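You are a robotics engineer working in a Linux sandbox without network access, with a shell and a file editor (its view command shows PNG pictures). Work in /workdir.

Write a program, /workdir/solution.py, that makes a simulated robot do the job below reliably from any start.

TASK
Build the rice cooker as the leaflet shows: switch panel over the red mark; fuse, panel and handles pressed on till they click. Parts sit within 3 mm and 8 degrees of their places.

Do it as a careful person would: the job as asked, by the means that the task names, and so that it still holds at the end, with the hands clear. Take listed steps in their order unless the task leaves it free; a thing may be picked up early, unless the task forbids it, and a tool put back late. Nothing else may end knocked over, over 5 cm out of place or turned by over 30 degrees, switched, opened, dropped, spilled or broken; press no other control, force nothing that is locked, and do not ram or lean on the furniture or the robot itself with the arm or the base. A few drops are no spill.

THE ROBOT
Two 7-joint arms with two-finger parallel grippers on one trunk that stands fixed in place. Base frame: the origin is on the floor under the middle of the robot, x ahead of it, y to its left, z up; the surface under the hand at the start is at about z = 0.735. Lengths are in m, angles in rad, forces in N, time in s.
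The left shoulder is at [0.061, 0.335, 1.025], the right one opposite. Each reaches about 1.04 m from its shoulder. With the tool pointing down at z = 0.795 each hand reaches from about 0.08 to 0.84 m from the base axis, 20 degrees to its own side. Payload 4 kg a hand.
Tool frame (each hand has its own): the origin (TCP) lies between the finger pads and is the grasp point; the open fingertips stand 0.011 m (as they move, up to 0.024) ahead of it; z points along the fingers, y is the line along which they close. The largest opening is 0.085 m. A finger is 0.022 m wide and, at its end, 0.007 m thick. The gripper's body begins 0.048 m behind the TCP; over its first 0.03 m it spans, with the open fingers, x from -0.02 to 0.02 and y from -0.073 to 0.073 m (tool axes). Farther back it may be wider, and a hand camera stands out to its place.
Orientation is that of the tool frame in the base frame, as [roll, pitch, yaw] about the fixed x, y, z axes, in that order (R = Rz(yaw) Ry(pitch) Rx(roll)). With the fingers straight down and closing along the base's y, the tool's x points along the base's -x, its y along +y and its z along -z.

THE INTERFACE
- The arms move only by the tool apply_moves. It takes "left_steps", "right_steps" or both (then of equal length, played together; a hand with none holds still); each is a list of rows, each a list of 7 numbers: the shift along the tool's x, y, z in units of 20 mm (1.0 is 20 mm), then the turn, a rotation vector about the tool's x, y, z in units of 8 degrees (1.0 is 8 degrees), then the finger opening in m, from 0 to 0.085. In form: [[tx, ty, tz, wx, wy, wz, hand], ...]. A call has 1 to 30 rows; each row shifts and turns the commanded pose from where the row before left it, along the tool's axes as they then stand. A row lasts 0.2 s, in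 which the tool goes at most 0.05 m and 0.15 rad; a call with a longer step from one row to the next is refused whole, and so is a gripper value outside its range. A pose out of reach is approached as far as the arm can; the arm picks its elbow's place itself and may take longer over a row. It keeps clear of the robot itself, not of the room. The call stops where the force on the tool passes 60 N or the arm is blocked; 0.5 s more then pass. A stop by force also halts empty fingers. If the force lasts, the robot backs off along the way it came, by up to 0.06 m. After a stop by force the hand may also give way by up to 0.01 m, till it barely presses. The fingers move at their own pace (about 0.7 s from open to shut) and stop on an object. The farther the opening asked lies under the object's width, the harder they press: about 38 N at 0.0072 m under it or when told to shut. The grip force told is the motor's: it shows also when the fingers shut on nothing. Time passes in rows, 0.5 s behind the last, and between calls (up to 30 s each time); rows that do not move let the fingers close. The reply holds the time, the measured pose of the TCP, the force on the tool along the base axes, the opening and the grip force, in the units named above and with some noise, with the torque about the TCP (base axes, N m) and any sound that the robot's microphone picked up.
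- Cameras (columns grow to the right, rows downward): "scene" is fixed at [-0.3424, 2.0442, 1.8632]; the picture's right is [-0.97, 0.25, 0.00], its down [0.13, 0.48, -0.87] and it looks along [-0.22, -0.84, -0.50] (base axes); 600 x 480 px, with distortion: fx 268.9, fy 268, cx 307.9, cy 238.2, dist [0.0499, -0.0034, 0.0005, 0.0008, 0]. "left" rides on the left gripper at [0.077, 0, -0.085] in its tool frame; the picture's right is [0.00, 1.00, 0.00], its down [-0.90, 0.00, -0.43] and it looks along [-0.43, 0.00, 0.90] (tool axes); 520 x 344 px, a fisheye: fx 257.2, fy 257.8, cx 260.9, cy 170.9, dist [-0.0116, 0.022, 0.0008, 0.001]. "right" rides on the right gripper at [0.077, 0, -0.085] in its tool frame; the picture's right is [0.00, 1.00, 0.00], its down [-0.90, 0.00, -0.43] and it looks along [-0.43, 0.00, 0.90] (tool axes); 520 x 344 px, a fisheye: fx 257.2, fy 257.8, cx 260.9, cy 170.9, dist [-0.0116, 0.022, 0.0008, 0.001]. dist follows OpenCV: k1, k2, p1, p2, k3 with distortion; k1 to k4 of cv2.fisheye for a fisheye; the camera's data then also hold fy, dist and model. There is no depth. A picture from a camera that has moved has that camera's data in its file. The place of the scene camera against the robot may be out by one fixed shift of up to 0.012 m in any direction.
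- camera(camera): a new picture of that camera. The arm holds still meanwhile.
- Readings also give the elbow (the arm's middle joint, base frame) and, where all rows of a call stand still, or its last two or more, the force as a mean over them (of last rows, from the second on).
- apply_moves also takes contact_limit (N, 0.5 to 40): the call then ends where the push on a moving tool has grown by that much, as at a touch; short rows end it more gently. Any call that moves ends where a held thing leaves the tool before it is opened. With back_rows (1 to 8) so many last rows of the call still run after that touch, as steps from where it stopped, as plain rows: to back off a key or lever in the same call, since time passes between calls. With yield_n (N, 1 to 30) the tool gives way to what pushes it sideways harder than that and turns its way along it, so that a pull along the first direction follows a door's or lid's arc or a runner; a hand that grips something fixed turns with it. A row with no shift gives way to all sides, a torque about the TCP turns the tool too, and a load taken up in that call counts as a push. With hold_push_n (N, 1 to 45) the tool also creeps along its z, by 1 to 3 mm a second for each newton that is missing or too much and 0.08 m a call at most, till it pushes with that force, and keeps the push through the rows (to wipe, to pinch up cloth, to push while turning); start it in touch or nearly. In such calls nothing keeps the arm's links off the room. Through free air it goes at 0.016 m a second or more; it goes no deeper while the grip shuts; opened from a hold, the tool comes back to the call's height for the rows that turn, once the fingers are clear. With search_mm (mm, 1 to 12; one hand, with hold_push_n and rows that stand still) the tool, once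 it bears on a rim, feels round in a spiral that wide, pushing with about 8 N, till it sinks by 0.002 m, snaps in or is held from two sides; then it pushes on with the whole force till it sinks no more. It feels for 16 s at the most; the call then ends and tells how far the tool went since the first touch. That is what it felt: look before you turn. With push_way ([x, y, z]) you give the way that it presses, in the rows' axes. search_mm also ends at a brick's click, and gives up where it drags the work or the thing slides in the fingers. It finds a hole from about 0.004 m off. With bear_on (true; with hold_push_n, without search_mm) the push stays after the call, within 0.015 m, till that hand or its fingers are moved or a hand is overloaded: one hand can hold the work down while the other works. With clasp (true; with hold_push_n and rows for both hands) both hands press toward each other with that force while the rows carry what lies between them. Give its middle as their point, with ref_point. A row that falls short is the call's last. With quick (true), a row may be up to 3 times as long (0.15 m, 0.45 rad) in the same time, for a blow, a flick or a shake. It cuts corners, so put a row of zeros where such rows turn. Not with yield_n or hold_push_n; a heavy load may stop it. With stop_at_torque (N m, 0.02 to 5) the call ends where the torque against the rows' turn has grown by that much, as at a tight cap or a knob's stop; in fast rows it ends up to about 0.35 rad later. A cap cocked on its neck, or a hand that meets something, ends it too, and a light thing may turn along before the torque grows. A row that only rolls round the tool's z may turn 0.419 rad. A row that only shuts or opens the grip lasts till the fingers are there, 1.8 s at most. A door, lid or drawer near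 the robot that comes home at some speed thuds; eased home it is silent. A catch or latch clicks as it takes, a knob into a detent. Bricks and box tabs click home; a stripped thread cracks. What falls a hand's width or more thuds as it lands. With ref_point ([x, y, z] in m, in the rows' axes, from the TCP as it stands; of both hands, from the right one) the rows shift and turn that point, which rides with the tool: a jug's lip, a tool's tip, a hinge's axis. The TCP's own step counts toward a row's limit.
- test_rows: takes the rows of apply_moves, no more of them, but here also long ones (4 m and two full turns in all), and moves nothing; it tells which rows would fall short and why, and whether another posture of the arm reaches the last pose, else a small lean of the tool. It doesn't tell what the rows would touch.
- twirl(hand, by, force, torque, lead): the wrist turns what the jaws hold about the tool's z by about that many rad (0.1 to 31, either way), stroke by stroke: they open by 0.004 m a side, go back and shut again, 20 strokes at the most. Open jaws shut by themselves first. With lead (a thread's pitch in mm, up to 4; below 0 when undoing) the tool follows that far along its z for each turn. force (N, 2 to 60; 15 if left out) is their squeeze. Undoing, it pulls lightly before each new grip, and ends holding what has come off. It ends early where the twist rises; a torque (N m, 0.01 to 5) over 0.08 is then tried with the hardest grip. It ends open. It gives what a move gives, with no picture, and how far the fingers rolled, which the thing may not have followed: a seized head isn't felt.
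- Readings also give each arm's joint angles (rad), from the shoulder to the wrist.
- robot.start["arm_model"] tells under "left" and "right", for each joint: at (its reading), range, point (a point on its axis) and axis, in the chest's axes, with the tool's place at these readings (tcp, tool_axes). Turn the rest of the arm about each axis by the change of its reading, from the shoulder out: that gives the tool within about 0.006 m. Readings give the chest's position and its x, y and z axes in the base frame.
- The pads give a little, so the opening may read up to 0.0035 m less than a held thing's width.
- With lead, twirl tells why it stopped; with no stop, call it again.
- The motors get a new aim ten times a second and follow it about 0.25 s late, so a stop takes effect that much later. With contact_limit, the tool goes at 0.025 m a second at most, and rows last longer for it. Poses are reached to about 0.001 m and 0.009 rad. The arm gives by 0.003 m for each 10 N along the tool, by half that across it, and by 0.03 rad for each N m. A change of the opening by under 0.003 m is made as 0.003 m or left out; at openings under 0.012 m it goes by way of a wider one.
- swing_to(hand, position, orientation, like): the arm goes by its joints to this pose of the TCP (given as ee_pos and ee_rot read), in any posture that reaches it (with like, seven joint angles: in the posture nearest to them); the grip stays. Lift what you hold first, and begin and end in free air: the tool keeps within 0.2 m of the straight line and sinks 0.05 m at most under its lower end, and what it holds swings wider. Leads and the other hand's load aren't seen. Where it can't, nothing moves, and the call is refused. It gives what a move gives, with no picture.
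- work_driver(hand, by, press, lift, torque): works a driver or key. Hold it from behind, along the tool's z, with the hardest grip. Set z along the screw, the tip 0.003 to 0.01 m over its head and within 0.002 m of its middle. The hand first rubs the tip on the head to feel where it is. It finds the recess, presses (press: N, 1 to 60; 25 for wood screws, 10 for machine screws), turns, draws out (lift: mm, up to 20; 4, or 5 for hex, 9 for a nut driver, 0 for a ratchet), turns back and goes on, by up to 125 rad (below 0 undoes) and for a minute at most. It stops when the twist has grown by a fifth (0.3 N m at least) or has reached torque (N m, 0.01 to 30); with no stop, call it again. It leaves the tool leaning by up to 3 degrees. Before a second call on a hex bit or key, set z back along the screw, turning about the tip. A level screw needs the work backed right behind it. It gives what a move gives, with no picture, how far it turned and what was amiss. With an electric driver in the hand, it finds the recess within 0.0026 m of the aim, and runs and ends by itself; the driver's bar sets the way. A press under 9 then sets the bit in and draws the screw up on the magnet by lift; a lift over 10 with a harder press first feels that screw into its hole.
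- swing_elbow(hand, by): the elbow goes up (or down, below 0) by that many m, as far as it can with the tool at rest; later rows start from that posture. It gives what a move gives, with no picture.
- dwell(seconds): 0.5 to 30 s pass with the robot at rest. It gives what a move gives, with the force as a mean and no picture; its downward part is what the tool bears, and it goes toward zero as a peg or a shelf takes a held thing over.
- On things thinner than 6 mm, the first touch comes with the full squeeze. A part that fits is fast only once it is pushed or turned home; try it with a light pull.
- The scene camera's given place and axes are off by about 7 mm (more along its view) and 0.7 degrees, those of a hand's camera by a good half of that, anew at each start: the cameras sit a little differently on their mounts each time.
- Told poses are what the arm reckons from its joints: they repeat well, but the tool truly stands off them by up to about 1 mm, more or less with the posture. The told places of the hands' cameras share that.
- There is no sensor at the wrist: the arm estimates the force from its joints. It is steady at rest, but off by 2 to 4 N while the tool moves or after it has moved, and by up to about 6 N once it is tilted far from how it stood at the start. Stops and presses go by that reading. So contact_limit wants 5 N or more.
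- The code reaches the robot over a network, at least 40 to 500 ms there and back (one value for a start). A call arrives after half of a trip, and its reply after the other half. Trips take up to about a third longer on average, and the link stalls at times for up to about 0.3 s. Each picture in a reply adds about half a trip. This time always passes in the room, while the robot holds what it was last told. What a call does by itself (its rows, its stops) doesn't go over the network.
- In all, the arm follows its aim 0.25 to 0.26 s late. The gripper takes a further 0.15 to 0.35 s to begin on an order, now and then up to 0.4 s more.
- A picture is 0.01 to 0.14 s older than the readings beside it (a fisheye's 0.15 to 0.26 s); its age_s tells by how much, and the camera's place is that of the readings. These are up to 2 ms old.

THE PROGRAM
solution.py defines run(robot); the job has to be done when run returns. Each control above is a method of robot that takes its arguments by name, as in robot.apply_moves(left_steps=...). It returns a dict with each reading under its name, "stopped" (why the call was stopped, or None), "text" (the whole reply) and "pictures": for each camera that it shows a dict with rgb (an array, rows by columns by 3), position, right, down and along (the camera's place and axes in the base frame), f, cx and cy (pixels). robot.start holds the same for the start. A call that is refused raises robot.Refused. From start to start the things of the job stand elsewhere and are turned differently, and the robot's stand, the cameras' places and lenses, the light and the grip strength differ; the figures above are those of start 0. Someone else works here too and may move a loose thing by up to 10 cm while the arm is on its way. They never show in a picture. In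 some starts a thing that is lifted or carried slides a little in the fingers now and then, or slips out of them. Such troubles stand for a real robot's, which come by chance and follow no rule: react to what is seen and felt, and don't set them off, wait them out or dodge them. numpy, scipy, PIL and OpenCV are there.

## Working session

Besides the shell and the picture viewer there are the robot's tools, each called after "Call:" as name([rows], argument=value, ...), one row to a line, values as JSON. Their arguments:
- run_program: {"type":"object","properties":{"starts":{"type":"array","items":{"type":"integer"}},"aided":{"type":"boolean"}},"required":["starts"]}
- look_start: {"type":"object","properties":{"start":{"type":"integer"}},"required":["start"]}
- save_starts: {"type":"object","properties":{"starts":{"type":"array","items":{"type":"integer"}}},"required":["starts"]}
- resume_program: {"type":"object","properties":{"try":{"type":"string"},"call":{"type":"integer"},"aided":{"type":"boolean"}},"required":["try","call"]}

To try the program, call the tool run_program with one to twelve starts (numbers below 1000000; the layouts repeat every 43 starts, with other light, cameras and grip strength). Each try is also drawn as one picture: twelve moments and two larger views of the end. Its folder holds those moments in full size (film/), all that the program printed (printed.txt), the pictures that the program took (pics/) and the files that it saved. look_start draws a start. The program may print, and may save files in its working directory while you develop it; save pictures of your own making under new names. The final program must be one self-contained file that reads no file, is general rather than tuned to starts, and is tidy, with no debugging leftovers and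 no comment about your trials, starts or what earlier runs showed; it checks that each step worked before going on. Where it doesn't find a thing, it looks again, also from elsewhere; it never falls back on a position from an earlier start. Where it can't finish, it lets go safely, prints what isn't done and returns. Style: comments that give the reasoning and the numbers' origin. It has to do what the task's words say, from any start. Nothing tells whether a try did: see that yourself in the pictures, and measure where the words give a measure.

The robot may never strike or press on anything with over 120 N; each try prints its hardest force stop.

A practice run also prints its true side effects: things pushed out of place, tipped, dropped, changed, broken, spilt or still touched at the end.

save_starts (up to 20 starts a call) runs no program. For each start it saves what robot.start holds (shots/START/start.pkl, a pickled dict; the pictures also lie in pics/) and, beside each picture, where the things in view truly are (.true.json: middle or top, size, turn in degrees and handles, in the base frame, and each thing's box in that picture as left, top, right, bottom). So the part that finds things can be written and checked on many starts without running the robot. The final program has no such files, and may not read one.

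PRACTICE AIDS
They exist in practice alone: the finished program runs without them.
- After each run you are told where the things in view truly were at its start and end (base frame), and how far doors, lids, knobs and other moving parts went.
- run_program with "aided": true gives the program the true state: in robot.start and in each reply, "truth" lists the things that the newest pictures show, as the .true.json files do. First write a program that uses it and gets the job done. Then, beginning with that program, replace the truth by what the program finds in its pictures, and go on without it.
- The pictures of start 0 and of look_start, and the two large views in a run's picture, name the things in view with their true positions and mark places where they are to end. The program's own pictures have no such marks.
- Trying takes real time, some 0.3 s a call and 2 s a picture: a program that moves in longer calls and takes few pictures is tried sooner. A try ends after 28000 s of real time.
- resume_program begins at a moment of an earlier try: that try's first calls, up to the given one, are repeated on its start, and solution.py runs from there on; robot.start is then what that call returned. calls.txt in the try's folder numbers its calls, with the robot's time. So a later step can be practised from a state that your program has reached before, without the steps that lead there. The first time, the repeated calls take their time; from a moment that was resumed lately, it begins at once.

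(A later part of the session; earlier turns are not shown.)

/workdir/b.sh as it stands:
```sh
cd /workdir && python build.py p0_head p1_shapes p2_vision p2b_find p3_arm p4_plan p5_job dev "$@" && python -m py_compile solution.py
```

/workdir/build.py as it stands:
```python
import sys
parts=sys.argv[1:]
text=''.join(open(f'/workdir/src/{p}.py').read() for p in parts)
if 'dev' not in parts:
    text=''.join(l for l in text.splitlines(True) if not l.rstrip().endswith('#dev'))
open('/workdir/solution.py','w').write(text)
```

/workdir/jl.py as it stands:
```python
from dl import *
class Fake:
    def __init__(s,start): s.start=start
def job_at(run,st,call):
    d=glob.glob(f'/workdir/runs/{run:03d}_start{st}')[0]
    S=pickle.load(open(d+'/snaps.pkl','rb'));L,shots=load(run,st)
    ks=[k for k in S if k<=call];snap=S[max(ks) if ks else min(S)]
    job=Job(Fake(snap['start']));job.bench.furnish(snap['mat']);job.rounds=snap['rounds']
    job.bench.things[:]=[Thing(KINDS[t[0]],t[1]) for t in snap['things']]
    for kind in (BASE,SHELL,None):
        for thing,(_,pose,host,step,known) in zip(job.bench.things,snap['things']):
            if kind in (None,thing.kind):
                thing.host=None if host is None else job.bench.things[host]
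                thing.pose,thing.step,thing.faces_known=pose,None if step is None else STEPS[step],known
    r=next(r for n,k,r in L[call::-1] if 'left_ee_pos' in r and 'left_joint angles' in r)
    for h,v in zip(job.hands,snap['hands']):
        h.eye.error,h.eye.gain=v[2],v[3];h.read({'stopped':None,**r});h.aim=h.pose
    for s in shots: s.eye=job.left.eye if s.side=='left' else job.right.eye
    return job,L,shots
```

```bash
cd /workdir && sed -n 112,135p runs/053_start349/dev.txt | cut -c1-170; grep -l "no clear way" runs/04*/dev.txt runs/05*/dev.txt; python - <<'EOF'
from jl import *
job,L,shots=job_at(53,349,278)
for i in range(274,312):
    n,k,r=L[i]
    if 'left_ee_pos' in r: print(i,n,list(k)[:2],np.round(r['left_ee_pos'],3),np.round(r['left_ee_rot'],2),np.round(r['left_joint angles'],2),np.round(r['right_ee_pos'],3))
EOF
```

```text
  [278] seat plate 0.83/185 d[-0.1  0.3  0. ] r[ 0.   0.  -0.3] | t-e [-0.4  1.1 -0.2] tilt 0
  check  (4)
the left hand has no clear way; looking again
   still shell [   0.82 1521.  ]
  [303] still base 0.79/2530 d[-0.3  0.9  0. ] r[ 0.   0.  -0.3] | t-e [-0.2 -0.4  0. ] tilt 0
   still inner pot [  0.8 927. ]
   still lid [  0.97 571.  ]
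   still switch panel [  0.95 536.  ]
   still side handle [  0.97 500.  ]
   still side handle [  0.93 510.  ]
   still pot sensor [  0.88 426.  ]
  check  (1)
  [310] loose sensor 0.75/85 d[0.2 0.8 0. ] r[0. 0. 0.] | t-e [-0.  -1.1  0. ] tilt 0
    mark [0. 0. 0.] [0. 0. 1.] 9.2 0.98
    mark [0. 0. 1.] [0. 0. 1.] 9.2 0.98
  faces True z agree 1.0 y agree 0.7
[310] t=691 pot sensor SEAT right w25 [ 745. -146.  743.] h45 l7 -> [605. -99. 768.] h45 l7
  check  (2)
  [319] loose sensor 0.82/84 d[ 0.9 -2.   0. ] r[0. 0. 0.] | t-e [-0.9  0.9  0. ] tilt 0
  [324] load sensor 0.68/84 d[-0.  -0.2 -0. ] r[0. 0. 0.] | t-e [-0.4  1.8  0.2] tilt 0
  [329] load sensor 0.85/84 d[-0.  -0.1 -0. ] r[0. 0. 0.] | t-e [-0.5  1.7  0.3] tilt 0
  [329] host base 0.74/349 d[ 1.1 -0.8  0. ] r[ 0.   0.  -0.4] | t-e [-1.3  0.3  0. ] tilt 0
  lower 0.0 False
  [335] host base 0.77/349 d[0.2 0.  0. ] r[0.  0.  0.2] | t-e [-1.5  0.3  0. ] tilt 0
runs/045_start286/dev.txt
runs/051_start322/dev.txt
runs/053_start349/dev.txt
274 apply_moves ['right_steps', 'contact_limit'] [0.418 0.414 0.904] [3.14 0.   1.57] [ 0.1   0.34  0.43  1.99 -0.18  0.86 -1.14] [ 0.629 -0.123  0.785]
275 apply_moves ['right_steps'] [0.418 0.414 0.904] [3.14 0.   1.57] [ 0.1   0.34  0.43  1.99 -0.18  0.86 -1.14] [ 0.629 -0.123  0.785]
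276 apply_moves ['right_steps'] [0.418 0.414 0.904] [3.14 0.   1.57] [ 0.1   0.34  0.43  1.99 -0.18  0.86 -1.14] [ 0.629 -0.123  0.83 ]
277 apply_moves ['right_steps'] [0.418 0.414 0.904] [3.14 0.   1.57] [ 0.1   0.34  0.43  1.99 -0.18  0.86 -1.14] [ 0.628 -0.123  0.83 ]
279 apply_moves ['right_steps'] [0.418 0.414 0.904] [3.14 0.   1.57] [ 0.1   0.34  0.43  1.99 -0.18  0.86 -1.14] [ 0.629 -0.124  0.873]
280 apply_moves ['right_steps'] [0.418 0.414 0.904] [3.14 0.   1.57] [ 0.1   0.34  0.43  1.99 -0.18  0.86 -1.14] [ 0.394 -0.355  0.903]
281 apply_moves ['left_steps'] [ 0.684 -0.057  0.873] [ 2.88 -0.01 -0.26] [ 0.43  1.24 -0.14  0.31 -0.12  1.53 -0.21] [ 0.394 -0.354  0.903]
283 apply_moves ['left_steps'] [ 0.671 -0.052  0.917] [ 2.88 -0.01 -0.26] [ 0.43  1.15 -0.14  0.37 -0.12  1.56 -0.22] [ 0.394 -0.354  0.903]
286 apply_moves ['left_steps'] [0.42  0.415 0.904] [-3.14  0.01  1.57] [ 0.08  0.34  0.41  1.98 -0.18  0.86 -1.14] [ 0.394 -0.354  0.903]
287 apply_moves ['right_steps'] [0.42  0.414 0.904] [3.14 0.   1.57] [ 0.08  0.34  0.41  1.98 -0.18  0.86 -1.14] [ 0.48  -0.299  0.973]
289 apply_moves ['right_steps'] [0.42  0.414 0.903] [3.14 0.   1.57] [ 0.08  0.34  0.41  1.99 -0.18  0.85 -1.14] [ 0.63  -0.1    0.973]
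291 apply_moves ['right_steps'] [0.42  0.414 0.903] [3.14 0.   1.57] [ 0.08  0.34  0.41  1.99 -0.18  0.85 -1.14] [ 0.55  -0.151  0.974]
293 apply_moves ['right_steps'] [0.42  0.414 0.903] [3.14 0.   1.57] [ 0.08  0.34  0.41  1.99 -0.18  0.85 -1.14] [ 0.63  -0.28   0.972]
295 apply_moves ['right_steps'] [0.42  0.414 0.903] [3.14 0.   1.57] [ 0.08  0.34  0.41  1.99 -0.18  0.85 -1.14] [ 0.394 -0.355  0.904]
296 apply_moves ['left_steps'] [0.48  0.091 0.974] [3.14 0.   1.57] [ 0.7   0.47  0.29  1.49 -0.14  1.2  -1.96] [ 0.395 -0.355  0.904]
298 apply_moves ['left_steps'] [ 0.592 -0.081  0.974] [3.14 0.   1.57] [ 0.71  1.03  0.27  0.41 -0.23  1.71 -2.17] [ 0.394 -0.355  0.904]
300 apply_moves ['left_steps'] [ 0.549 -0.06   0.975] [ 3.14  0.   -0.  ] [ 0.67  0.84  0.01  0.81 -0.01  1.5  -0.66] [ 0.394 -0.355  0.904]
302 apply_moves ['left_steps'] [0.63  0.07  0.974] [ 3.14 -0.   -1.57] [ 0.32  0.86 -0.3   0.8   0.22  1.51  1.03] [ 0.394 -0.355  0.904]
304 apply_moves ['left_steps'] [ 0.736 -0.039  0.874] [-2.88 -0.02 -2.18] [ 0.38  1.15 -0.4   0.55  0.33  1.22  1.6 ] [ 0.394 -0.355  0.904]
306 apply_moves ['left_steps', 'contact_limit'] [ 0.736 -0.038  0.875] [-2.88 -0.02 -2.18] [ 0.38  1.14 -0.4   0.56  0.33  1.22  1.6 ] [ 0.394 -0.355  0.904]
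307 apply_moves ['left_steps', 'contact_limit'] [ 0.735 -0.038  0.875] [-2.88 -0.02 -2.18] [ 0.38  1.14 -0.4   0.57  0.33  1.21  1.59] [ 0.394 -0.355  0.904]
308 apply_moves ['left_steps', 'contact_limit'] [ 0.735 -0.038  0.788] [-2.88 -0.02 -2.19] [ 0.37  1.22 -0.38  0.67  0.35  1.04  1.58] [ 0.394 -0.355  0.904]
309 apply_moves ['left_steps'] [ 0.735 -0.039  0.789] [-2.88 -0.02 -2.19] [ 0.37  1.22 -0.38  0.66  0.35  1.04  1.58] [ 0.394 -0.355  0.904]
311 apply_moves ['left_steps'] [ 0.734 -0.039  0.876] [-2.88 -0.02 -2.19] [ 0.39  1.14 -0.39  0.56  0.33  1.22  1.6 ] [ 0.394 -0.355  0.904]
```

```bash
cd /workdir && sh b.sh
```

```text
(no output)
```

Call:
run_program(starts=[351,352,353,354,355,356,357,358,359,360,361,362], aided=true)

```text
start 351: the program ran to its end; ended at 1755 s after 941 calls; force stops 0; side effects: none; picture: runs/054_start351/film.png
truly, at the start (base frame, m): rice cooker base middle [0.614, -0.105, 0.748], turned -90.0 degrees; ceramic post middle [0.4, 0.104, 0.746], turned -19.0 degrees; ceramic post middle [0.545, 0.109, 0.746], turned 28.0 degrees; ceramic post middle [0.72, 0.018, 0.746], turned -148.0 degrees; switch arm middle [0.485, -0.126, 0.739], turned -6.0 degrees; sensor spring middle [0.663, -0.218, 0.741], turned 94.0 degrees; heating plate middle [0.503, 0.209, 0.745], turned 171.0 degrees; pot sensor middle [0.518, -0.227, 0.743], turned -114.0 degrees; rice cooker shell middle [0.69, 0.159, 0.785], turned -90.0 degrees; inner pot middle [0.692, -0.365, 0.78], turned -102.0 degrees; rice cooker lid middle [0.343, -0.298, 0.756], turned -139.0 degrees; thermal fuse middle [0.76, -0.129, 0.741], turned -133.0 degrees; switch panel middle [0.768, -0.234, 0.743], turned -92.0 degrees; side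 handle middle [0.484, 0.048, 0.744], turned 127.0 degrees; side handle middle [0.416, -0.092, 0.744], turned 1.0 degrees; steel thumb nut middle [0.535, 0.313, 0.741], turned -90.0 degrees
truly, at the end (base frame, m): rice cooker base middle [0.615, -0.105, 0.748], turned -90.0 degrees; heating plate middle [0.616, -0.105, 0.764], turned 151.0 degrees; pot sensor middle [0.617, -0.105, 0.771], turned -115.0 degrees; rice cooker shell middle [0.607, -0.105, 0.801], turned -89.0 degrees; inner pot middle [0.616, -0.106, 0.818], turned -100.0 degrees; rice cooker lid middle [0.616, -0.105, 0.877], turned -153.0 degrees; switch panel middle [0.525, -0.106, 0.787], turned -89.0 degrees; side handle middle [0.615, -0.01, 0.83], turned 91.0 degrees; side handle middle [0.617, -0.199, 0.83], turned -89.0 degrees; motor end bell middle [0.525, 0.393, 0.754], turned 0.0 degrees; motor stator middle [0.525, 0.478, 0.753], turned 0.0 degrees; steel thumb nut middle [0.48, 0.313, 0.741], turned -90.0 degrees; spacer sleeve middle [0.48, 0.543, 0.741], turned -90.0 degrees; steel thumb nut middle [0.535, 0.313, 0.741], turned -90.0 degrees; front fan guard middle [0.7, 0.371, 0.754], turned 0.0 degrees; motor rotor middle [0.755, 0.508, 0.8], turned -90.0 degrees
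end 941 1755 left 0

start 352: the program ran to its end; ended at 2186 s after 992 calls; force stops 0; side effects: none; picture: runs/054_start352/film.png
truly, at the start (base frame, m): rice cooker base middle [0.667, -0.092, 0.748], turned -85.0 degrees; ceramic post middle [0.703, -0.248, 0.746], turned 163.0 degrees; ceramic post middle [0.525, 0.036, 0.746], turned -56.0 degrees; ceramic post middle [0.625, 0.025, 0.746], turned -84.0 degrees; switch arm middle [0.53, -0.102, 0.739], turned 35.0 degrees; sensor spring middle [0.663, -0.226, 0.741], turned 81.0 degrees; heating plate middle [0.411, 0.12, 0.745], turned 42.0 degrees; rice cooker shell middle [0.751, 0.13, 0.785], turned -90.0 degrees; inner pot middle [0.74, -0.359, 0.78], turned -85.0 degrees; rice cooker lid middle [0.464, -0.278, 0.756], turned -102.0 degrees; switch panel middle [0.77, -0.222, 0.743], turned -40.0 degrees; side handle middle [0.59, 0.185, 0.744], turned -179.0 degrees; side handle middle [0.424, -0.14, 0.744], turned -143.0 degrees; steel thumb nut middle [0.53, 0.313, 0.741], turned -90.0 degrees; steel thumb nut middle [0.585, 0.313, 0.741], turned -90.0 degrees; motor end bell middle [0.575, 0.393, 0.754], turned 0.0 degrees
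truly, at the end (base frame, m): rice cooker base middle [0.668, -0.093, 0.748], turned -85.0 degrees; heating plate middle [0.669, -0.093, 0.764], turned 36.0 degrees; rice cooker shell middle [0.659, -0.093, 0.801], turned -83.0 degrees; inner pot middle [0.671, -0.096, 0.872], turned -83.0 degrees; rice cooker lid middle [0.464, -0.278, 0.756], turned -102.0 degrees; switch panel middle [0.578, -0.103, 0.787], turned -84.0 degrees; side handle middle [0.657, 0.001, 0.83], turned 97.0 degrees; side handle middle [0.68, -0.186, 0.83], turned -84.0 degrees; motor end bell middle [0.575, 0.393, 0.754], turned 0.0 degrees; motor stator middle [0.575, 0.478, 0.753], turned 0.0 degrees; steel thumb nut middle [0.53, 0.313, 0.741], turned -90.0 degrees; steel thumb nut middle [0.585, 0.313, 0.741], turned -90.0 degrees; front fan guard middle [0.75, 0.371, 0.754], turned 0.0 degrees; motor rotor middle [0.805, 0.508, 0.8], turned -90.0 degrees; guard cap middle [0.805, 0.581, 0.742], turned -90.0 degrees
end 992 2186 left 2

start 353: the program ran to its end; ended at 1309 s after 762 calls; force stops 0; side effects: none; picture: runs/054_start353/film.png
truly, at the start (base frame, m): rice cooker base middle [0.614, -0.105, 0.748], turned -90.0 degrees; ceramic post middle [0.644, -0.235, 0.746], turned -75.0 degrees; ceramic post middle [0.364, 0.024, 0.746], turned 166.0 degrees; ceramic post middle [0.424, -0.09, 0.746], turned 111.0 degrees; switch arm middle [0.439, -0.152, 0.739], turned -116.0 degrees; sensor spring middle [0.714, -0.273, 0.741], turned -92.0 degrees; heating plate middle [0.442, 0.154, 0.745], turned 160.0 degrees; pot sensor middle [0.499, -0.05, 0.743], turned 8.0 degrees; rice cooker shell middle [0.694, 0.15, 0.785], turned -90.0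 degrees; inner pot middle [0.674, -0.395, 0.78], turned 176.0 degrees; rice cooker lid middle [0.362, -0.341, 0.756], turned 0.0 degrees; thermal fuse middle [0.447, -0.015, 0.741], turned 141.0 degrees; switch panel middle [0.739, -0.155, 0.743], turned -68.0 degrees; side handle middle [0.372, -0.062, 0.744], turned 48.0 degrees; side handle middle [0.548, -0.227, 0.744], turned 130.0 degrees; steel thumb nut middle [0.535, 0.313, 0.741], turned -90.0 degrees
truly, at the end (base frame, m): rice cooker base middle [0.615, -0.105, 0.748], turned -90.0 degrees; heating plate middle [0.616, -0.104, 0.764], turned 151.0 degrees; rice cooker shell middle [0.607, -0.105, 0.801], turned -89.0 degrees; inner pot middle [0.617, -0.105, 0.818], turned 178.0 degrees; rice cooker lid middle [0.617, -0.105, 0.877], turned 1.0 degrees; switch panel middle [0.524, -0.107, 0.787], turned -89.0 degrees; motor end bell middle [0.525, 0.393, 0.754], turned 0.0 degrees; motor stator middle [0.525, 0.478, 0.753], turned 0.0 degrees; steel thumb nut middle [0.48, 0.313, 0.741], turned -90.0 degrees; steel thumb nut middle [0.535, 0.313, 0.741], turned -90.0 degrees; front fan guard middle [0.7, 0.371, 0.754], turned 0.0 degrees; motor rotor middle [0.755, 0.508, 0.8], turned -90.0 degrees; guard cap middle [0.755, 0.581, 0.742], turned -90.0 degrees
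end 762 1309 left 0

start 354: the program ran to its end; ended at 1490 s after 804 calls; force stops 0; side effects: none; picture: runs/054_start354/film.png
truly, at the start (base frame, m): rice cooker base middle [0.612, -0.104, 0.748], turned -93.0 degrees; ceramic post middle [0.745, -0.114, 0.746], turned 4.0 degrees; ceramic post middle [0.499, -0.056, 0.746], turned -108.0 degrees; ceramic post middle [0.413, 0.121, 0.746], turned -72.0 degrees; switch arm middle [0.379, -0.111, 0.739], turned 108.0 degrees; sensor spring middle [0.583, -0.222, 0.741], turned 7.0 degrees; heating plate middle [0.53, 0.161, 0.745], turned -90.0 degrees; pot sensor middle [0.699, -0.234, 0.743], turned -168.0 degrees; rice cooker shell middle [0.701, 0.13, 0.785], turned -90.0 degrees; inner pot middle [0.681, -0.389, 0.78], turned -89.0 degrees; rice cooker lid middle [0.373, -0.345, 0.756], turned 82.0 degrees; thermal fuse middle [0.761, -0.274, 0.741], turned 11.0 degrees; switch panel middle [0.481, -0.171, 0.743], turned -98.0 degrees; side handle middle [0.538, 0.034, 0.744], turned -8.0 degrees; side handle middle [0.507, -0.249, 0.744], turned 106.0 degrees; steel thumb nut middle [0.535, 0.313, 0.741], turned -90.0 degrees
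truly, at the end (base frame, m): rice cooker base middle [0.613, -0.104, 0.748], turned -93.0 degrees; rice cooker shell middle [0.605, -0.103, 0.801], turned -93.0 degrees; inner pot middle [0.614, -0.103, 0.818], turned -92.0 degrees; rice cooker lid middle [0.614, -0.104, 0.877], turned 80.0 degrees; switch panel middle [0.522, -0.099, 0.787], turned -93.0 degrees; motor end bell middle [0.525, 0.393, 0.754], turned 0.0 degrees; motor stator middle [0.525, 0.478, 0.753], turned 0.0 degrees; steel thumb nut middle [0.48, 0.313, 0.741], turned -90.0 degrees; steel thumb nut middle [0.535, 0.313, 0.741], turned -90.0 degrees; front fan guard middle [0.7, 0.371, 0.754], turned 0.0 degrees; motor rotor middle [0.755, 0.508, 0.8], turned -90.0 degrees; guard cap middle [0.755, 0.581, 0.742], turned -90.0 degrees
end 804 1490 left 0

start 355: the program ran to its end; ended at 1520 s after 778 calls; force stops 0; side effects: none; picture: runs/054_start355/film.png
truly, at the start (base frame, m): rice cooker base middle [0.604, -0.101, 0.748], turned -96.0 degrees; ceramic post middle [0.459, -0.013, 0.746], turned -115.0 degrees; ceramic post middle [0.359, -0.006, 0.746], turned 171.0 degrees; ceramic post middle [0.341, 0.048, 0.746], turned 10.0 degrees; switch arm middle [0.745, -0.028, 0.739], turned 33.0 degrees; sensor spring middle [0.436, 0.049, 0.741], turned 142.0 degrees; heating plate middle [0.527, 0.15, 0.745], turned -92.0 degrees; pot sensor middle [0.743, -0.224, 0.743], turned -6.0 degrees; rice cooker shell middle [0.701, 0.13, 0.785], turned -90.0 degrees; inner pot middle [0.68, -0.348, 0.78], turned -81.0 degrees; rice cooker lid middle [0.366, -0.244, 0.756], turned -75.0 degrees; thermal fuse middle [0.735, -0.103, 0.741], turned 80.0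 degrees; switch panel middle [0.739, -0.171, 0.743], turned 27.0 degrees; side handle middle [0.447, -0.086, 0.744], turned -55.0 degrees; side handle middle [0.556, 0.045, 0.744], turned 35.0 degrees; steel thumb nut middle [0.535, 0.313, 0.741], turned -90.0 degrees
truly, at the end (base frame, m): rice cooker base middle [0.604, -0.101, 0.748], turned -96.0 degrees; switch arm middle [0.577, -0.097, 0.747], turned -96.0 degrees; heating plate middle [0.605, -0.101, 0.764], turned -96.0 degrees; pot sensor middle [0.605, -0.102, 0.771], turned -11.0 degrees; rice cooker shell middle [0.596, -0.101, 0.801], turned -97.0 degrees; inner pot middle [0.605, -0.102, 0.818], turned -87.0 degrees; rice cooker lid middle [0.605, -0.102, 0.877], turned -67.0 degrees; switch panel middle [0.514, -0.091, 0.787], turned -96.0 degrees; side handle middle [0.594, -0.196, 0.83], turned -97.0 degrees; side handle middle [0.616, -0.008, 0.83], turned 84.0 degrees; motor end bell middle [0.525, 0.393, 0.754], turned 0.0 degrees; motor stator middle [0.525, 0.478, 0.753], turned 0.0 degrees; front fan guard middle [0.7, 0.371, 0.754], turned 0.0 degrees; motor rotor middle [0.755, 0.508, 0.8], turned -90.0 degrees; guard cap middle [0.755, 0.581, 0.742], turned -90.0 degrees
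end 778 1519 left 0

start 356: the program ran to its end; ended at 1206 s after 733 calls; force stops 0; side effects: none; picture: runs/054_start356/film.png
truly, at the start (base frame, m): rice cooker base middle [0.592, -0.158, 0.748], turned -180.0 degrees; ceramic post middle [0.445, -0.194, 0.746], turned -64.0 degrees; ceramic post middle [0.737, -0.147, 0.746], turned -16.0 degrees; ceramic post middle [0.608, 0.024, 0.746], turned 43.0 degrees; switch arm middle [0.609, -0.285, 0.739], turned -101.0 degrees; sensor spring middle [0.707, -0.075, 0.741], turned -131.0 degrees; heating plate middle [0.504, 0.144, 0.745], turned -57.0 degrees; pot sensor middle [0.813, -0.167, 0.743], turned 161.0 degrees; rice cooker shell middle [0.741, 0.09, 0.785], turned -93.0 degrees; inner pot middle [0.765, -0.41, 0.78], turned -90.0 degrees; rice cooker lid middle [0.586, -0.444, 0.756], turned 96.0 degrees; thermal fuse middle [0.711, -0.259, 0.741], turned 17.0 degrees; switch panel middle [0.51, -0.289, 0.743], turned 104.0 degrees; side handle middle [0.55, 0.004, 0.744], turned 166.0 degrees; side handle middle [0.457, -0.097, 0.744], turned 97.0 degrees; steel thumb nut middle [0.53, 0.263, 0.741], turned -90.0 degrees
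truly, at the end (base frame, m): rice cooker base middle [0.593, -0.158, 0.748], turned -179.0 degrees; heating plate middle [0.593, -0.158, 0.764], turned -59.0 degrees; rice cooker shell middle [0.593, -0.149, 0.801], turned -179.0 degrees; inner pot middle [0.593, -0.159, 0.818], turned -88.0 degrees; rice cooker lid middle [0.592, -0.159, 0.877], turned 97.0 degrees; switch panel middle [0.591, -0.067, 0.787], turned -178.0 degrees; side handle middle [0.498, -0.161, 0.83], turned -179.0 degrees; motor end bell middle [0.575, 0.343, 0.754], turned 0.0 degrees; motor stator middle [0.575, 0.428, 0.753], turned 0.0 degrees; front fan guard middle [0.75, 0.321, 0.754], turned 0.0 degrees; motor rotor middle [0.805, 0.458, 0.8], turned -90.0 degrees; guard cap middle [0.805, 0.531, 0.742], turned -90.0 degrees
end 733 1206 left 0

start 357: the program ran to its end; ended at 1407 s after 749 calls; force stops 0; side effects: none; picture: runs/054_start357/film.png
truly, at the start (base frame, m): rice cooker base middle [0.652, -0.105, 0.748], turned -90.0 degrees; ceramic post middle [0.384, 0.031, 0.746], turned 150.0 degrees; ceramic post middle [0.538, -0.181, 0.746], turned -27.0 degrees; ceramic post middle [0.606, 0.006, 0.746], turned 176.0 degrees; switch arm middle [0.617, -0.332, 0.739], turned 41.0 degrees; sensor spring middle [0.766, -0.157, 0.741], turned 143.0 degrees; heating plate middle [0.568, 0.157, 0.745], turned -81.0 degrees; pot sensor middle [0.694, -0.234, 0.743], turned -88.0 degrees; rice cooker shell middle [0.742, 0.125, 0.785], turned -90.0 degrees; inner pot middle [0.762, -0.357, 0.78], turned -88.0 degrees; rice cooker lid middle [0.438, -0.371, 0.756], turned -155.0 degrees; thermal fuse middle [0.788, -0.01, 0.741], turned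 48.0 degrees; switch panel middle [0.802, -0.058, 0.743], turned 152.0 degrees; side handle middle [0.536, -0.015, 0.744], turned 169.0 degrees; side handle middle [0.444, 0.01, 0.744], turned -60.0 degrees; steel thumb nut middle [0.53, 0.313, 0.741], turned -90.0 degrees
truly, at the end (base frame, m): rice cooker base middle [0.652, -0.105, 0.748], turned -90.0 degrees; heating plate middle [0.653, -0.105, 0.764], turned -90.0 degrees; rice cooker shell middle [0.644, -0.105, 0.801], turned -89.0 degrees; inner pot middle [0.654, -0.105, 0.818], turned -88.0 degrees; rice cooker lid middle [0.654, -0.106, 0.877], turned -155.0 degrees; switch panel middle [0.562, -0.106, 0.787], turned -89.0 degrees; side handle middle [0.652, -0.011, 0.83], turned -90.0 degrees; motor end bell middle [0.575, 0.393, 0.754], turned 0.0 degrees; motor stator middle [0.575, 0.478, 0.753], turned 0.0 degrees; steel thumb nut middle [0.53, 0.313, 0.741], turned -90.0 degrees; steel thumb nut middle [0.585, 0.313, 0.741], turned -90.0 degrees; front fan guard middle [0.75, 0.371, 0.754], turned 0.0 degrees; motor rotor middle [0.805, 0.508, 0.8], turned -90.0 degrees; guard cap middle [0.805, 0.581, 0.742], turned -90.0 degrees
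end 749 1407 left 0

start 358: the program ran to its end; ended at 1232 s after 743 calls; force stops 0; side effects: none; picture: runs/054_start358/film.png
truly, at the start (base frame, m): rice cooker base middle [0.614, -0.205, 0.748], turned -90.0 degrees; ceramic post middle [0.498, -0.085, 0.746], turned 113.0 degrees; ceramic post middle [0.554, -0.322, 0.746], turned 152.0 degrees; ceramic post middle [0.501, -0.038, 0.746], turned -69.0 degrees; switch arm middle [0.482, -0.226, 0.739], turned 0.0 degrees; sensor spring middle [0.502, -0.141, 0.741], turned -49.0 degrees; heating plate middle [0.444, 0.093, 0.745], turned -3.0 degrees; pot sensor middle [0.658, -0.334, 0.743], turned 120.0 degrees; rice cooker shell middle [0.673, 0.048, 0.785], turned -93.0 degrees; inner pot middle [0.715, -0.46, 0.78], turned -90.0 degrees; rice cooker lid middle [0.535, -0.441, 0.756], turned -86.0 degrees; thermal fuse middle [0.757, -0.209, 0.741], turned -174.0 degrees; switch panel middle [0.409, -0.266, 0.743], turned -20.0 degrees; side handle middle [0.39, -0.179, 0.744], turned -18.0 degrees; side handle middle [0.383, -0.396, 0.744], turned 21.0 degrees; steel thumb nut middle [0.48, 0.213, 0.741], turned -90.0 degrees
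truly, at the end (base frame, m): rice cooker base middle [0.615, -0.205, 0.748], turned -90.0 degrees; rice cooker shell middle [0.606, -0.205, 0.801], turned -90.0 degrees; inner pot middle [0.615, -0.205, 0.818], turned -89.0 degrees; rice cooker lid middle [0.616, -0.205, 0.877], turned -85.0 degrees; switch panel middle [0.524, -0.205, 0.787], turned -90.0 degrees; motor end bell middle [0.525, 0.293, 0.754], turned 0.0 degrees; motor stator middle [0.525, 0.378, 0.753], turned 0.0 degrees; steel thumb nut middle [0.535, 0.213, 0.741], turned -90.0 degrees; front fan guard middle [0.7, 0.271, 0.754], turned 0.0 degrees; motor rotor middle [0.755, 0.408, 0.8], turned -90.0 degrees; guard cap middle [0.755, 0.481, 0.742], turned -90.0 degrees
end 743 1232 left 0

start 359: the program ran to its end; ended at 1324 s after 683 calls; force stops 0; side effects: none; picture: runs/054_start359/film.png
truly, at the start (base frame, m): rice cooker base middle [0.621, -0.103, 0.748], turned -89.0 degrees; ceramic post middle [0.448, 0.011, 0.746], turned 86.0 degrees; ceramic post middle [0.543, 0.22, 0.746], turned -87.0 degrees; ceramic post middle [0.559, 0.182, 0.746], turned -36.0 degrees; switch arm middle [0.483, -0.255, 0.739], turned -4.0 degrees; sensor spring middle [0.757, -0.134, 0.741], turned -12.0 degrees; heating plate middle [0.443, 0.197, 0.745], turned -164.0 degrees; pot sensor middle [0.743, -0.233, 0.743], turned 13.0 degrees; rice cooker shell middle [0.701, 0.13, 0.785], turned -90.0 degrees; inner pot middle [0.692, -0.385, 0.78], turned -90.0 degrees; rice cooker lid middle [0.339, -0.332, 0.756], turned 101.0 degrees; thermal fuse middle [0.494, 0.012, 0.741], turned -24.0 degrees; switch panel middle [0.383, -0.135, 0.743], turned -33.0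 degrees; side handle middle [0.599, -0.246, 0.744], turned 79.0 degrees; side handle middle [0.499, 0.063, 0.744], turned 121.0 degrees; steel thumb nut middle [0.535, 0.313, 0.741], turned -90.0 degrees
truly, at the end (base frame, m): rice cooker base middle [0.622, -0.103, 0.748], turned -89.0 degrees; heating plate middle [0.623, -0.103, 0.764], turned 151.0 degrees; rice cooker shell middle [0.614, -0.103, 0.801], turned -88.0 degrees; inner pot middle [0.623, -0.103, 0.818], turned -88.0 degrees; rice cooker lid middle [0.623, -0.103, 0.877], turned 72.0 degrees; switch panel middle [0.532, -0.105, 0.787], turned -88.0 degrees; side handle middle [0.626, -0.197, 0.83], turned 90.0 degrees; motor end bell middle [0.525, 0.393, 0.754], turned 0.0 degrees; motor stator middle [0.525, 0.478, 0.753], turned 0.0 degrees; steel thumb nut middle [0.535, 0.313, 0.741], turned -90.0 degrees; front fan guard middle [0.7, 0.371, 0.754], turned 0.0 degrees; motor rotor middle [0.755, 0.508, 0.8], turned -90.0 degrees; guard cap middle [0.755, 0.581, 0.742], turned -90.0 degrees
end 683 1324 left 0

start 360: the program ran to its end; ended at 1189 s after 689 calls; force stops 0; side effects: none; picture: runs/054_start360/film.png
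truly, at the start (base frame, m): rice cooker base middle [0.626, -0.11, 0.748], turned -110.0 degrees; ceramic post middle [0.465, 0.028, 0.746], turned -145.0 degrees; ceramic post middle [0.355, -0.145, 0.746], turned 2.0 degrees; ceramic post middle [0.438, -0.008, 0.746], turned 123.0 degrees; switch arm middle [0.491, -0.207, 0.739], turned -4.0 degrees; sensor spring middle [0.524, -0.274, 0.741], turned -144.0 degrees; heating plate middle [0.433, 0.155, 0.745], turned 141.0 degrees; pot sensor middle [0.766, -0.181, 0.743], turned 26.0 degrees; rice cooker shell middle [0.688, 0.123, 0.785], turned -93.0 degrees; inner pot middle [0.715, -0.36, 0.78], turned -90.0 degrees; rice cooker lid middle [0.534, -0.388, 0.756], turned 96.0 degrees; thermal fuse middle [0.748, -0.252, 0.741], turned 4.0 degrees; switch panel middle [0.417, -0.303, 0.743], turned 165.0 degrees; side handle middle [0.415, -0.163, 0.744], turned -160.0 degrees; side handle middle [0.384, -0.222, 0.744], turned 112.0 degrees; steel thumb nut middle [0.535, 0.313, 0.741], turned -90.0 degrees
truly, at the end (base frame, m): rice cooker base middle [0.626, -0.11, 0.748], turned -110.0 degrees; switch arm middle [0.6, -0.101, 0.747], turned -110.0 degrees; heating plate middle [0.627, -0.11, 0.764], turned 130.0 degrees; pot sensor middle [0.628, -0.109, 0.771], turned 22.0 degrees; rice cooker shell middle [0.619, -0.107, 0.801], turned -111.0 degrees; inner pot middle [0.627, -0.11, 0.818], turned -95.0 degrees; rice cooker lid middle [0.627, -0.11, 0.877], turned 90.0 degrees; switch panel middle [0.542, -0.077, 0.787], turned -110.0 degrees; side handle middle [0.593, -0.198, 0.83], turned -111.0 degrees; side handle middle [0.661, -0.022, 0.83], turned 69.0 degrees; motor end bell middle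 [0.525, 0.393, 0.754], turned 0.0 degrees; motor stator middle [0.525, 0.478, 0.753], turned 0.0 degrees; front fan guard middle [0.7, 0.371, 0.754], turned 0.0 degrees; motor rotor middle [0.755, 0.508, 0.8], turned -90.0 degrees; guard cap middle [0.755, 0.581, 0.742], turned -90.0 degrees
end 689 1189 left 0

start 361: the program ran to its end; ended at 1295 s after 784 calls; force stops 0; side effects: none; picture: runs/054_start361/film.png
truly, at the start (base frame, m): rice cooker base middle [0.666, -0.112, 0.748], turned -89.0 degrees; ceramic post middle [0.49, -0.132, 0.746], turned -75.0 degrees; ceramic post middle [0.651, -0.24, 0.746], turned 107.0 degrees; ceramic post middle [0.563, 0.143, 0.746], turned -20.0 degrees; switch arm middle [0.488, -0.205, 0.739], turned 100.0 degrees; sensor spring middle [0.542, -0.127, 0.741], turned 159.0 degrees; heating plate middle [0.405, 0.065, 0.745], turned 156.0 degrees; pot sensor middle [0.808, -0.206, 0.743], turned 136.0 degrees; rice cooker shell middle [0.751, 0.13, 0.785], turned -90.0 degrees; inner pot middle [0.752, -0.363, 0.78], turned -97.0 degrees; rice cooker lid middle [0.538, -0.362, 0.756], turned -171.0 degrees; thermal fuse middle [0.525, -0.068, 0.741], turned 157.0 degrees; switch panel middle [0.806, -0.077, 0.743], turned -43.0 degrees; side handle middle [0.403, -0.185, 0.744], turned 87.0 degrees; side handle middle [0.596, -0.233, 0.744], turned -101.0 degrees; steel thumb nut middle [0.53, 0.313, 0.741], turned -90.0 degrees
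truly, at the end (base frame, m): rice cooker base middle [0.667, -0.111, 0.748], turned -90.0 degrees; rice cooker shell middle [0.659, -0.111, 0.801], turned -91.0 degrees; inner pot middle [0.668, -0.111, 0.818], turned -98.0 degrees; rice cooker lid middle [0.669, -0.11, 0.877], turned -171.0 degrees; switch panel middle [0.577, -0.109, 0.787], turned -91.0 degrees; side handle middle [0.67, -0.016, 0.83], turned 90.0 degrees; side handle middle [0.666, -0.205, 0.83], turned -91.0 degrees; motor end bell middle [0.575, 0.393, 0.754], turned 0.0 degrees; motor stator middle [0.575, 0.478, 0.753], turned 0.0 degrees; front fan guard middle [0.75, 0.371, 0.754], turned 0.0 degrees; motor rotor middle [0.805, 0.508, 0.8], turned -90.0 degrees; guard cap middle [0.805, 0.581, 0.742], turned -90.0 degrees
end 784 1295 left 0

start 362: the program ran to its end; ended at 1792 s after 958 calls; force stops 0; side effects: none; picture: runs/054_start362/film.png
truly, at the start (base frame, m): rice cooker base middle [0.605, -0.125, 0.748], turned -88.0 degrees; ceramic post middle [0.413, -0.096, 0.746], turned 7.0 degrees; ceramic post middle [0.717, -0.147, 0.746], turned 165.0 degrees; ceramic post middle [0.629, 0.016, 0.746], turned 65.0 degrees; switch arm middle [0.356, -0.239, 0.739], turned -116.0 degrees; sensor spring middle [0.415, 0.001, 0.741], turned -160.0 degrees; heating plate middle [0.314, 0.062, 0.745], turned -93.0 degrees; pot sensor middle [0.705, 0.012, 0.743], turned 78.0 degrees; rice cooker shell middle [0.685, 0.152, 0.785], turned -85.0 degrees; inner pot middle [0.715, -0.36, 0.78], turned -90.0 degrees; rice cooker lid middle [0.513, -0.373, 0.756], turned -99.0 degrees; thermal fuse middle [0.721, -0.035, 0.741], turned 78.0 degrees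; switch panel middle [0.538, 0.015, 0.743], turned 82.0 degrees; side handle middle [0.481, -0.137, 0.744], turned 14.0 degrees; side handle middle [0.451, -0.195, 0.744], turned -100.0 degrees; steel thumb nut middle [0.535, 0.313, 0.741], turned -90.0 degrees
truly, at the end (base frame, m): rice cooker base middle [0.606, -0.125, 0.748], turned -87.0 degrees; heating plate middle [0.607, -0.125, 0.764], turned -87.0 degrees; pot sensor middle [0.608, -0.125, 0.771], turned 82.0 degrees; rice cooker shell middle [0.599, -0.125, 0.801], turned -86.0 degrees; inner pot middle [0.611, -0.299, 0.818], turned -111.0 degrees; rice cooker lid middle [0.513, -0.373, 0.756], turned -99.0 degrees; switch panel middle [0.517, -0.13, 0.787], turned -86.0 degrees; side handle middle [0.602, -0.03, 0.83], turned 94.0 degrees; motor end bell middle [0.525, 0.393, 0.754], turned 0.0 degrees; motor stator middle [0.525, 0.478, 0.753], turned 0.0 degrees; steel thumb nut middle [0.48, 0.313, 0.741], turned -90.0 degrees; spacer sleeve middle [0.48, 0.543, 0.741], turned -90.0 degrees; steel thumb nut middle [0.535, 0.313, 0.741], turned -90.0 degrees; front fan guard middle [0.7, 0.371, 0.754], turned 0.0 degrees; motor rotor middle [0.755, 0.508, 0.8], turned -90.0 degrees; guard cap middle [0.755, 0.581, 0.742], turned -90.0 degrees
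end 958 1792 left 2
```

```bash
cd /workdir && for s in 352 362; do echo == $s; n=$(grep -n "inner pot SEAT" runs/054_start$s/dev.txt | head -1 | cut -d: -f1); tail -n +$n runs/054_start$s/dev.txt | grep -v "   still" | cut -c1-210 | head -70; done; grep -h gauge runs/054*/dev.txt | awk '{printf "%s ", $3}'
```

```text
== 352
[729] t=1370 inner pot SEAT right w8 [ 740. -359.  780.] h-135 l25 -> [668. -94. 780.] h-128 l25
  check  (0)
  [734] host shell 0.78/365 d[-0.5  0.5  0. ] r[ 0.   0.  -0.1] | t-e [0.7 0.2 0. ] tilt 0
  check  (1)
  [739] loose pot 0.80/249 d[0.  0.5 0. ] r[0. 0. 0.] | t-e [ 0.5 -1.   0.3] tilt 0
  [744] load pot 0.73/188 d[-0.4 -7.4  6.1] r[ 6.2 -0.1 -0. ] | t-e [-0.6  0.9 -0.5] tilt 6
    [746] apply_moves stopped in row 7 (right hand): the held thing left the tool; the commanded pose is now the measured one {'open': (0.0848, 0.0)}
the inner pot has slipped out of the fingers; looking again
  [766] still shell 0.38/1807 d[0.6 0.7 0. ] r[0.  0.  0.3] | t-e [0.1 0.6 0. ] tilt 0
  search inner pot [(0.13, 661, -82, 819, 0), (0.07, 672, -87, 819, 0)]
  [785] still shell 0.30/1775 d[0.  0.1 0. ] r[ 0.   0.  -0.1] | t-e [0.  0.5 0. ] tilt 0
  search inner pot [(0.1, 658, -83, 819, 0), (0.06, 674, -88, 819, 0)]
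the inner pot is not in sight; looking again
  [807] still shell 0.38/1791 d[-0.   0.1  0. ] r[ 0.   0.  -0.1] | t-e [0.1 0.3 0. ] tilt 0
  search inner pot [(0.09, 656, -96, 819, 0), (0.06, 665, -87, 819, 0)]
  [827] still shell 0.29/1780 d[0.1 0.  0. ] r[0.  0.  0.1] | t-e [-0.   0.3  0. ] tilt 0
  search inner pot [(0.1, 659, -83, 819, 0), (0.06, 674, -87, 819, 0)]
the inner pot is not in sight; looking again
  [848] still shell 0.39/1796 d[-0.  -0.1  0. ] r[ 0.  0. -0.] | t-e [-0.   0.4  0. ] tilt 0
  search inner pot [(0.09, 656, -95, 819, 0), (0.06, 664, -86, 819, 0)]
  [869] still shell 0.30/1782 d[-0.  -0.1  0. ] r[0. 0. 0.] | t-e [0.  0.4 0. ] tilt 0
  search inner pot [(0.1, 658, -84, 819, 0), (0.06, 673, -89, 819, 0)]
the inner pot is not in sight; looking again
  [890] still shell 0.39/1787 d[-0.1  0.   0. ] r[ 0.   0.  -0.1] | t-e [0.1 0.4 0. ] tilt 0
  search inner pot [(0.09, 656, -95, 819, 0), (0.05, 664, -87, 819, 0)]
  [909] still shell 0.30/1779 d[-0.  -0.2  0. ] r[0. 0. 0.] | t-e [0.1 0.6 0. ] tilt 0
  search inner pot [(0.1, 658, -84, 819, 0), (0.07, 674, -87, 819, 0)]
the inner pot is not in sight; looking again
  [931] still shell 0.37/1786 d[0.3 0.2 0. ] r[0.  0.  0.1] | t-e [-0.2  0.4  0. ] tilt 0
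  search inner pot [(0.09, 657, -95, 819, 0), (0.07, 665, -87, 819, 0)]
  [951] still shell 0.29/1784 d[-0.3 -0.1  0. ] r[ 0.   0.  -0.1] | t-e [0.1 0.5 0. ] tilt 0
  search inner pot [(0.1, 658, -84, 819, 0), (0.06, 674, -87, 819, 0)]
the inner pot is not in sight; looking again
  [971] still shell 0.38/1793 d[-0.   0.1  0. ] r[0. 0. 0.] | t-e [0.1 0.3 0. ] tilt 0
  search inner pot [(0.09, 656, -95, 819, 0), (0.06, 664, -87, 819, 0)]
  [991] still shell 0.30/1780 d[-0.1  0.1  0. ] r[ 0.  0. -0.] | t-e [0.2 0.3 0. ] tilt 0
  search inner pot [(0.11, 659, -83, 819, 0), (0.05, 674, -87, 819, 0)]
the inner pot is not in sight; looking again
Not mounted: inner pot, lid
== 362
[704] t=1266 inner pot SEAT right w8 [ 714. -359.  780.] h-135 l25 -> [ 608. -125.  780.] h-132 l25
  check  (0)
  [709] host shell 0.96/369 d[-0.8  0.4  0. ] r[0.  0.  0.1] | t-e [ 1.  -0.4  0. ] tilt 0
  check  (1)
  [715] loose pot 0.93/250 d[0.3 0.3 0. ] r[0. 0. 0.] | t-e [ 0.4 -1.2  0.3] tilt 0
  [720] load pot 0.81/194 d[ 0.1 -7.2 10.8] r[ 5.9 -0.1 -0. ] | t-e [0.1 1.  0.6] tilt 6
the inner pot has slipped out of the fingers; looking again
  [742] still shell 0.91/1951 d[-0.1  0.1  0. ] r[0.  0.  0.1] | t-e [1.1 0.6 0. ] tilt 0
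  search inner pot [(0.32, 601, -122, 819, 0)]
  [760] still shell 0.87/1718 d[0.1 0.  0. ] r[0.  0.  0.1] | t-e [1.  0.6 0. ] tilt 0
  search inner pot [(0.35, 609, -123, 819, 0), (0.09, 602, -306, 780, 0)]
the inner pot is not in sight; looking again
  [780] still shell 0.85/1944 d[ 0.  -0.2  0. ] r[0. 0. 0.] | t-e [1.  0.8 0. ] tilt 0
  search inner pot [(0.28, 613, -122, 819, 0), (0.14, 619, -306, 780, 0)]
  [799] still shell 0.80/1709 d[ 0.1 -0.2  0. ] r[0.  0.  0.1] | t-e [0.9 1.1 0. ] tilt 0
  search inner pot [(0.36, 609, -123, 819, 0)]
the inner pot is not in sight; looking again
  [819] still shell 0.87/1946 d[-0.2  0.4  0. ] r[ 0.   0.  -0.1] | t-e [1.1 0.7 0. ] tilt 0
  search inner pot [(0.28, 613, -122, 819, 0), (0.14, 621, -305, 780, 0)]
  [838] still shell 0.85/1703 d[-0.1 -0.1  0. ] r[ 0.  0. -0.] | t-e [1.1 0.8 0. ] tilt 0
  search inner pot [(0.36, 609, -123, 819, 0)]
the inner pot is not in sight; looking again
  [860] still shell 0.90/1951 d[ 0.3 -0.   0. ] r[0. 0. 0.] | t-e [0.8 0.9 0. ] tilt 0
  search inner pot [(0.28, 613, -122, 819, 0), (0.14, 620, -305, 780, 0)]
  [879] still shell 0.79/1699 d[-0.1 -0.2  0. ] r[ 0.  0. -0.] | t-e [0.9 1.1 0. ] tilt 0
  search inner pot [(0.37, 610, -124, 819, 0)]
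the inner pot is not in sight; looking again
  [900] still shell 0.88/1950 d[-0.1  0.2  0. ] r[0.  0.  0.1] | t-e [0.9 0.8 0. ] tilt 0
  search inner pot [(0.27, 613, -122, 819, 0), (0.14, 618, -307, 780, 0)]
  [918] still shell 0.84/1690 d[-0.1 -0.1  0. ] r[ 0.  0. -0.] | t-e [1.1 1.  0. ] tilt 0
  search inner pot [(0.37, 610, -124, 819, 0)]
the inner pot is not in sight; looking again
  [938] still shell 0.81/1934 d[-0.   0.1  0. ] r[ 0.   0.  -0.1] | t-e [1.1 0.9 0. ] tilt 0
  search inner pot [(0.29, 613, -122, 819, 0), (0.15, 620, -306, 780, 0)]
  [957] still shell 0.86/1706 d[0.  0.1 0. ] r[0.  0.  0.1] | t-e [1.1 0.8 0. ] tilt 0
  search inner pot [(0.37, 609, -124, 819, 0), (0.36, 609, -124, 819, 0)]
the inner pot is not in sight; looking again
Not mounted: inner pot, lid
-0.4 0.2 -0.1 0.2 0.4 0.8 0.0 0.2 0.8 -0.3 0.2 0.7 0.2 0.6 0.0 -0.5 0.6 0.1 0.1 0.8 
```

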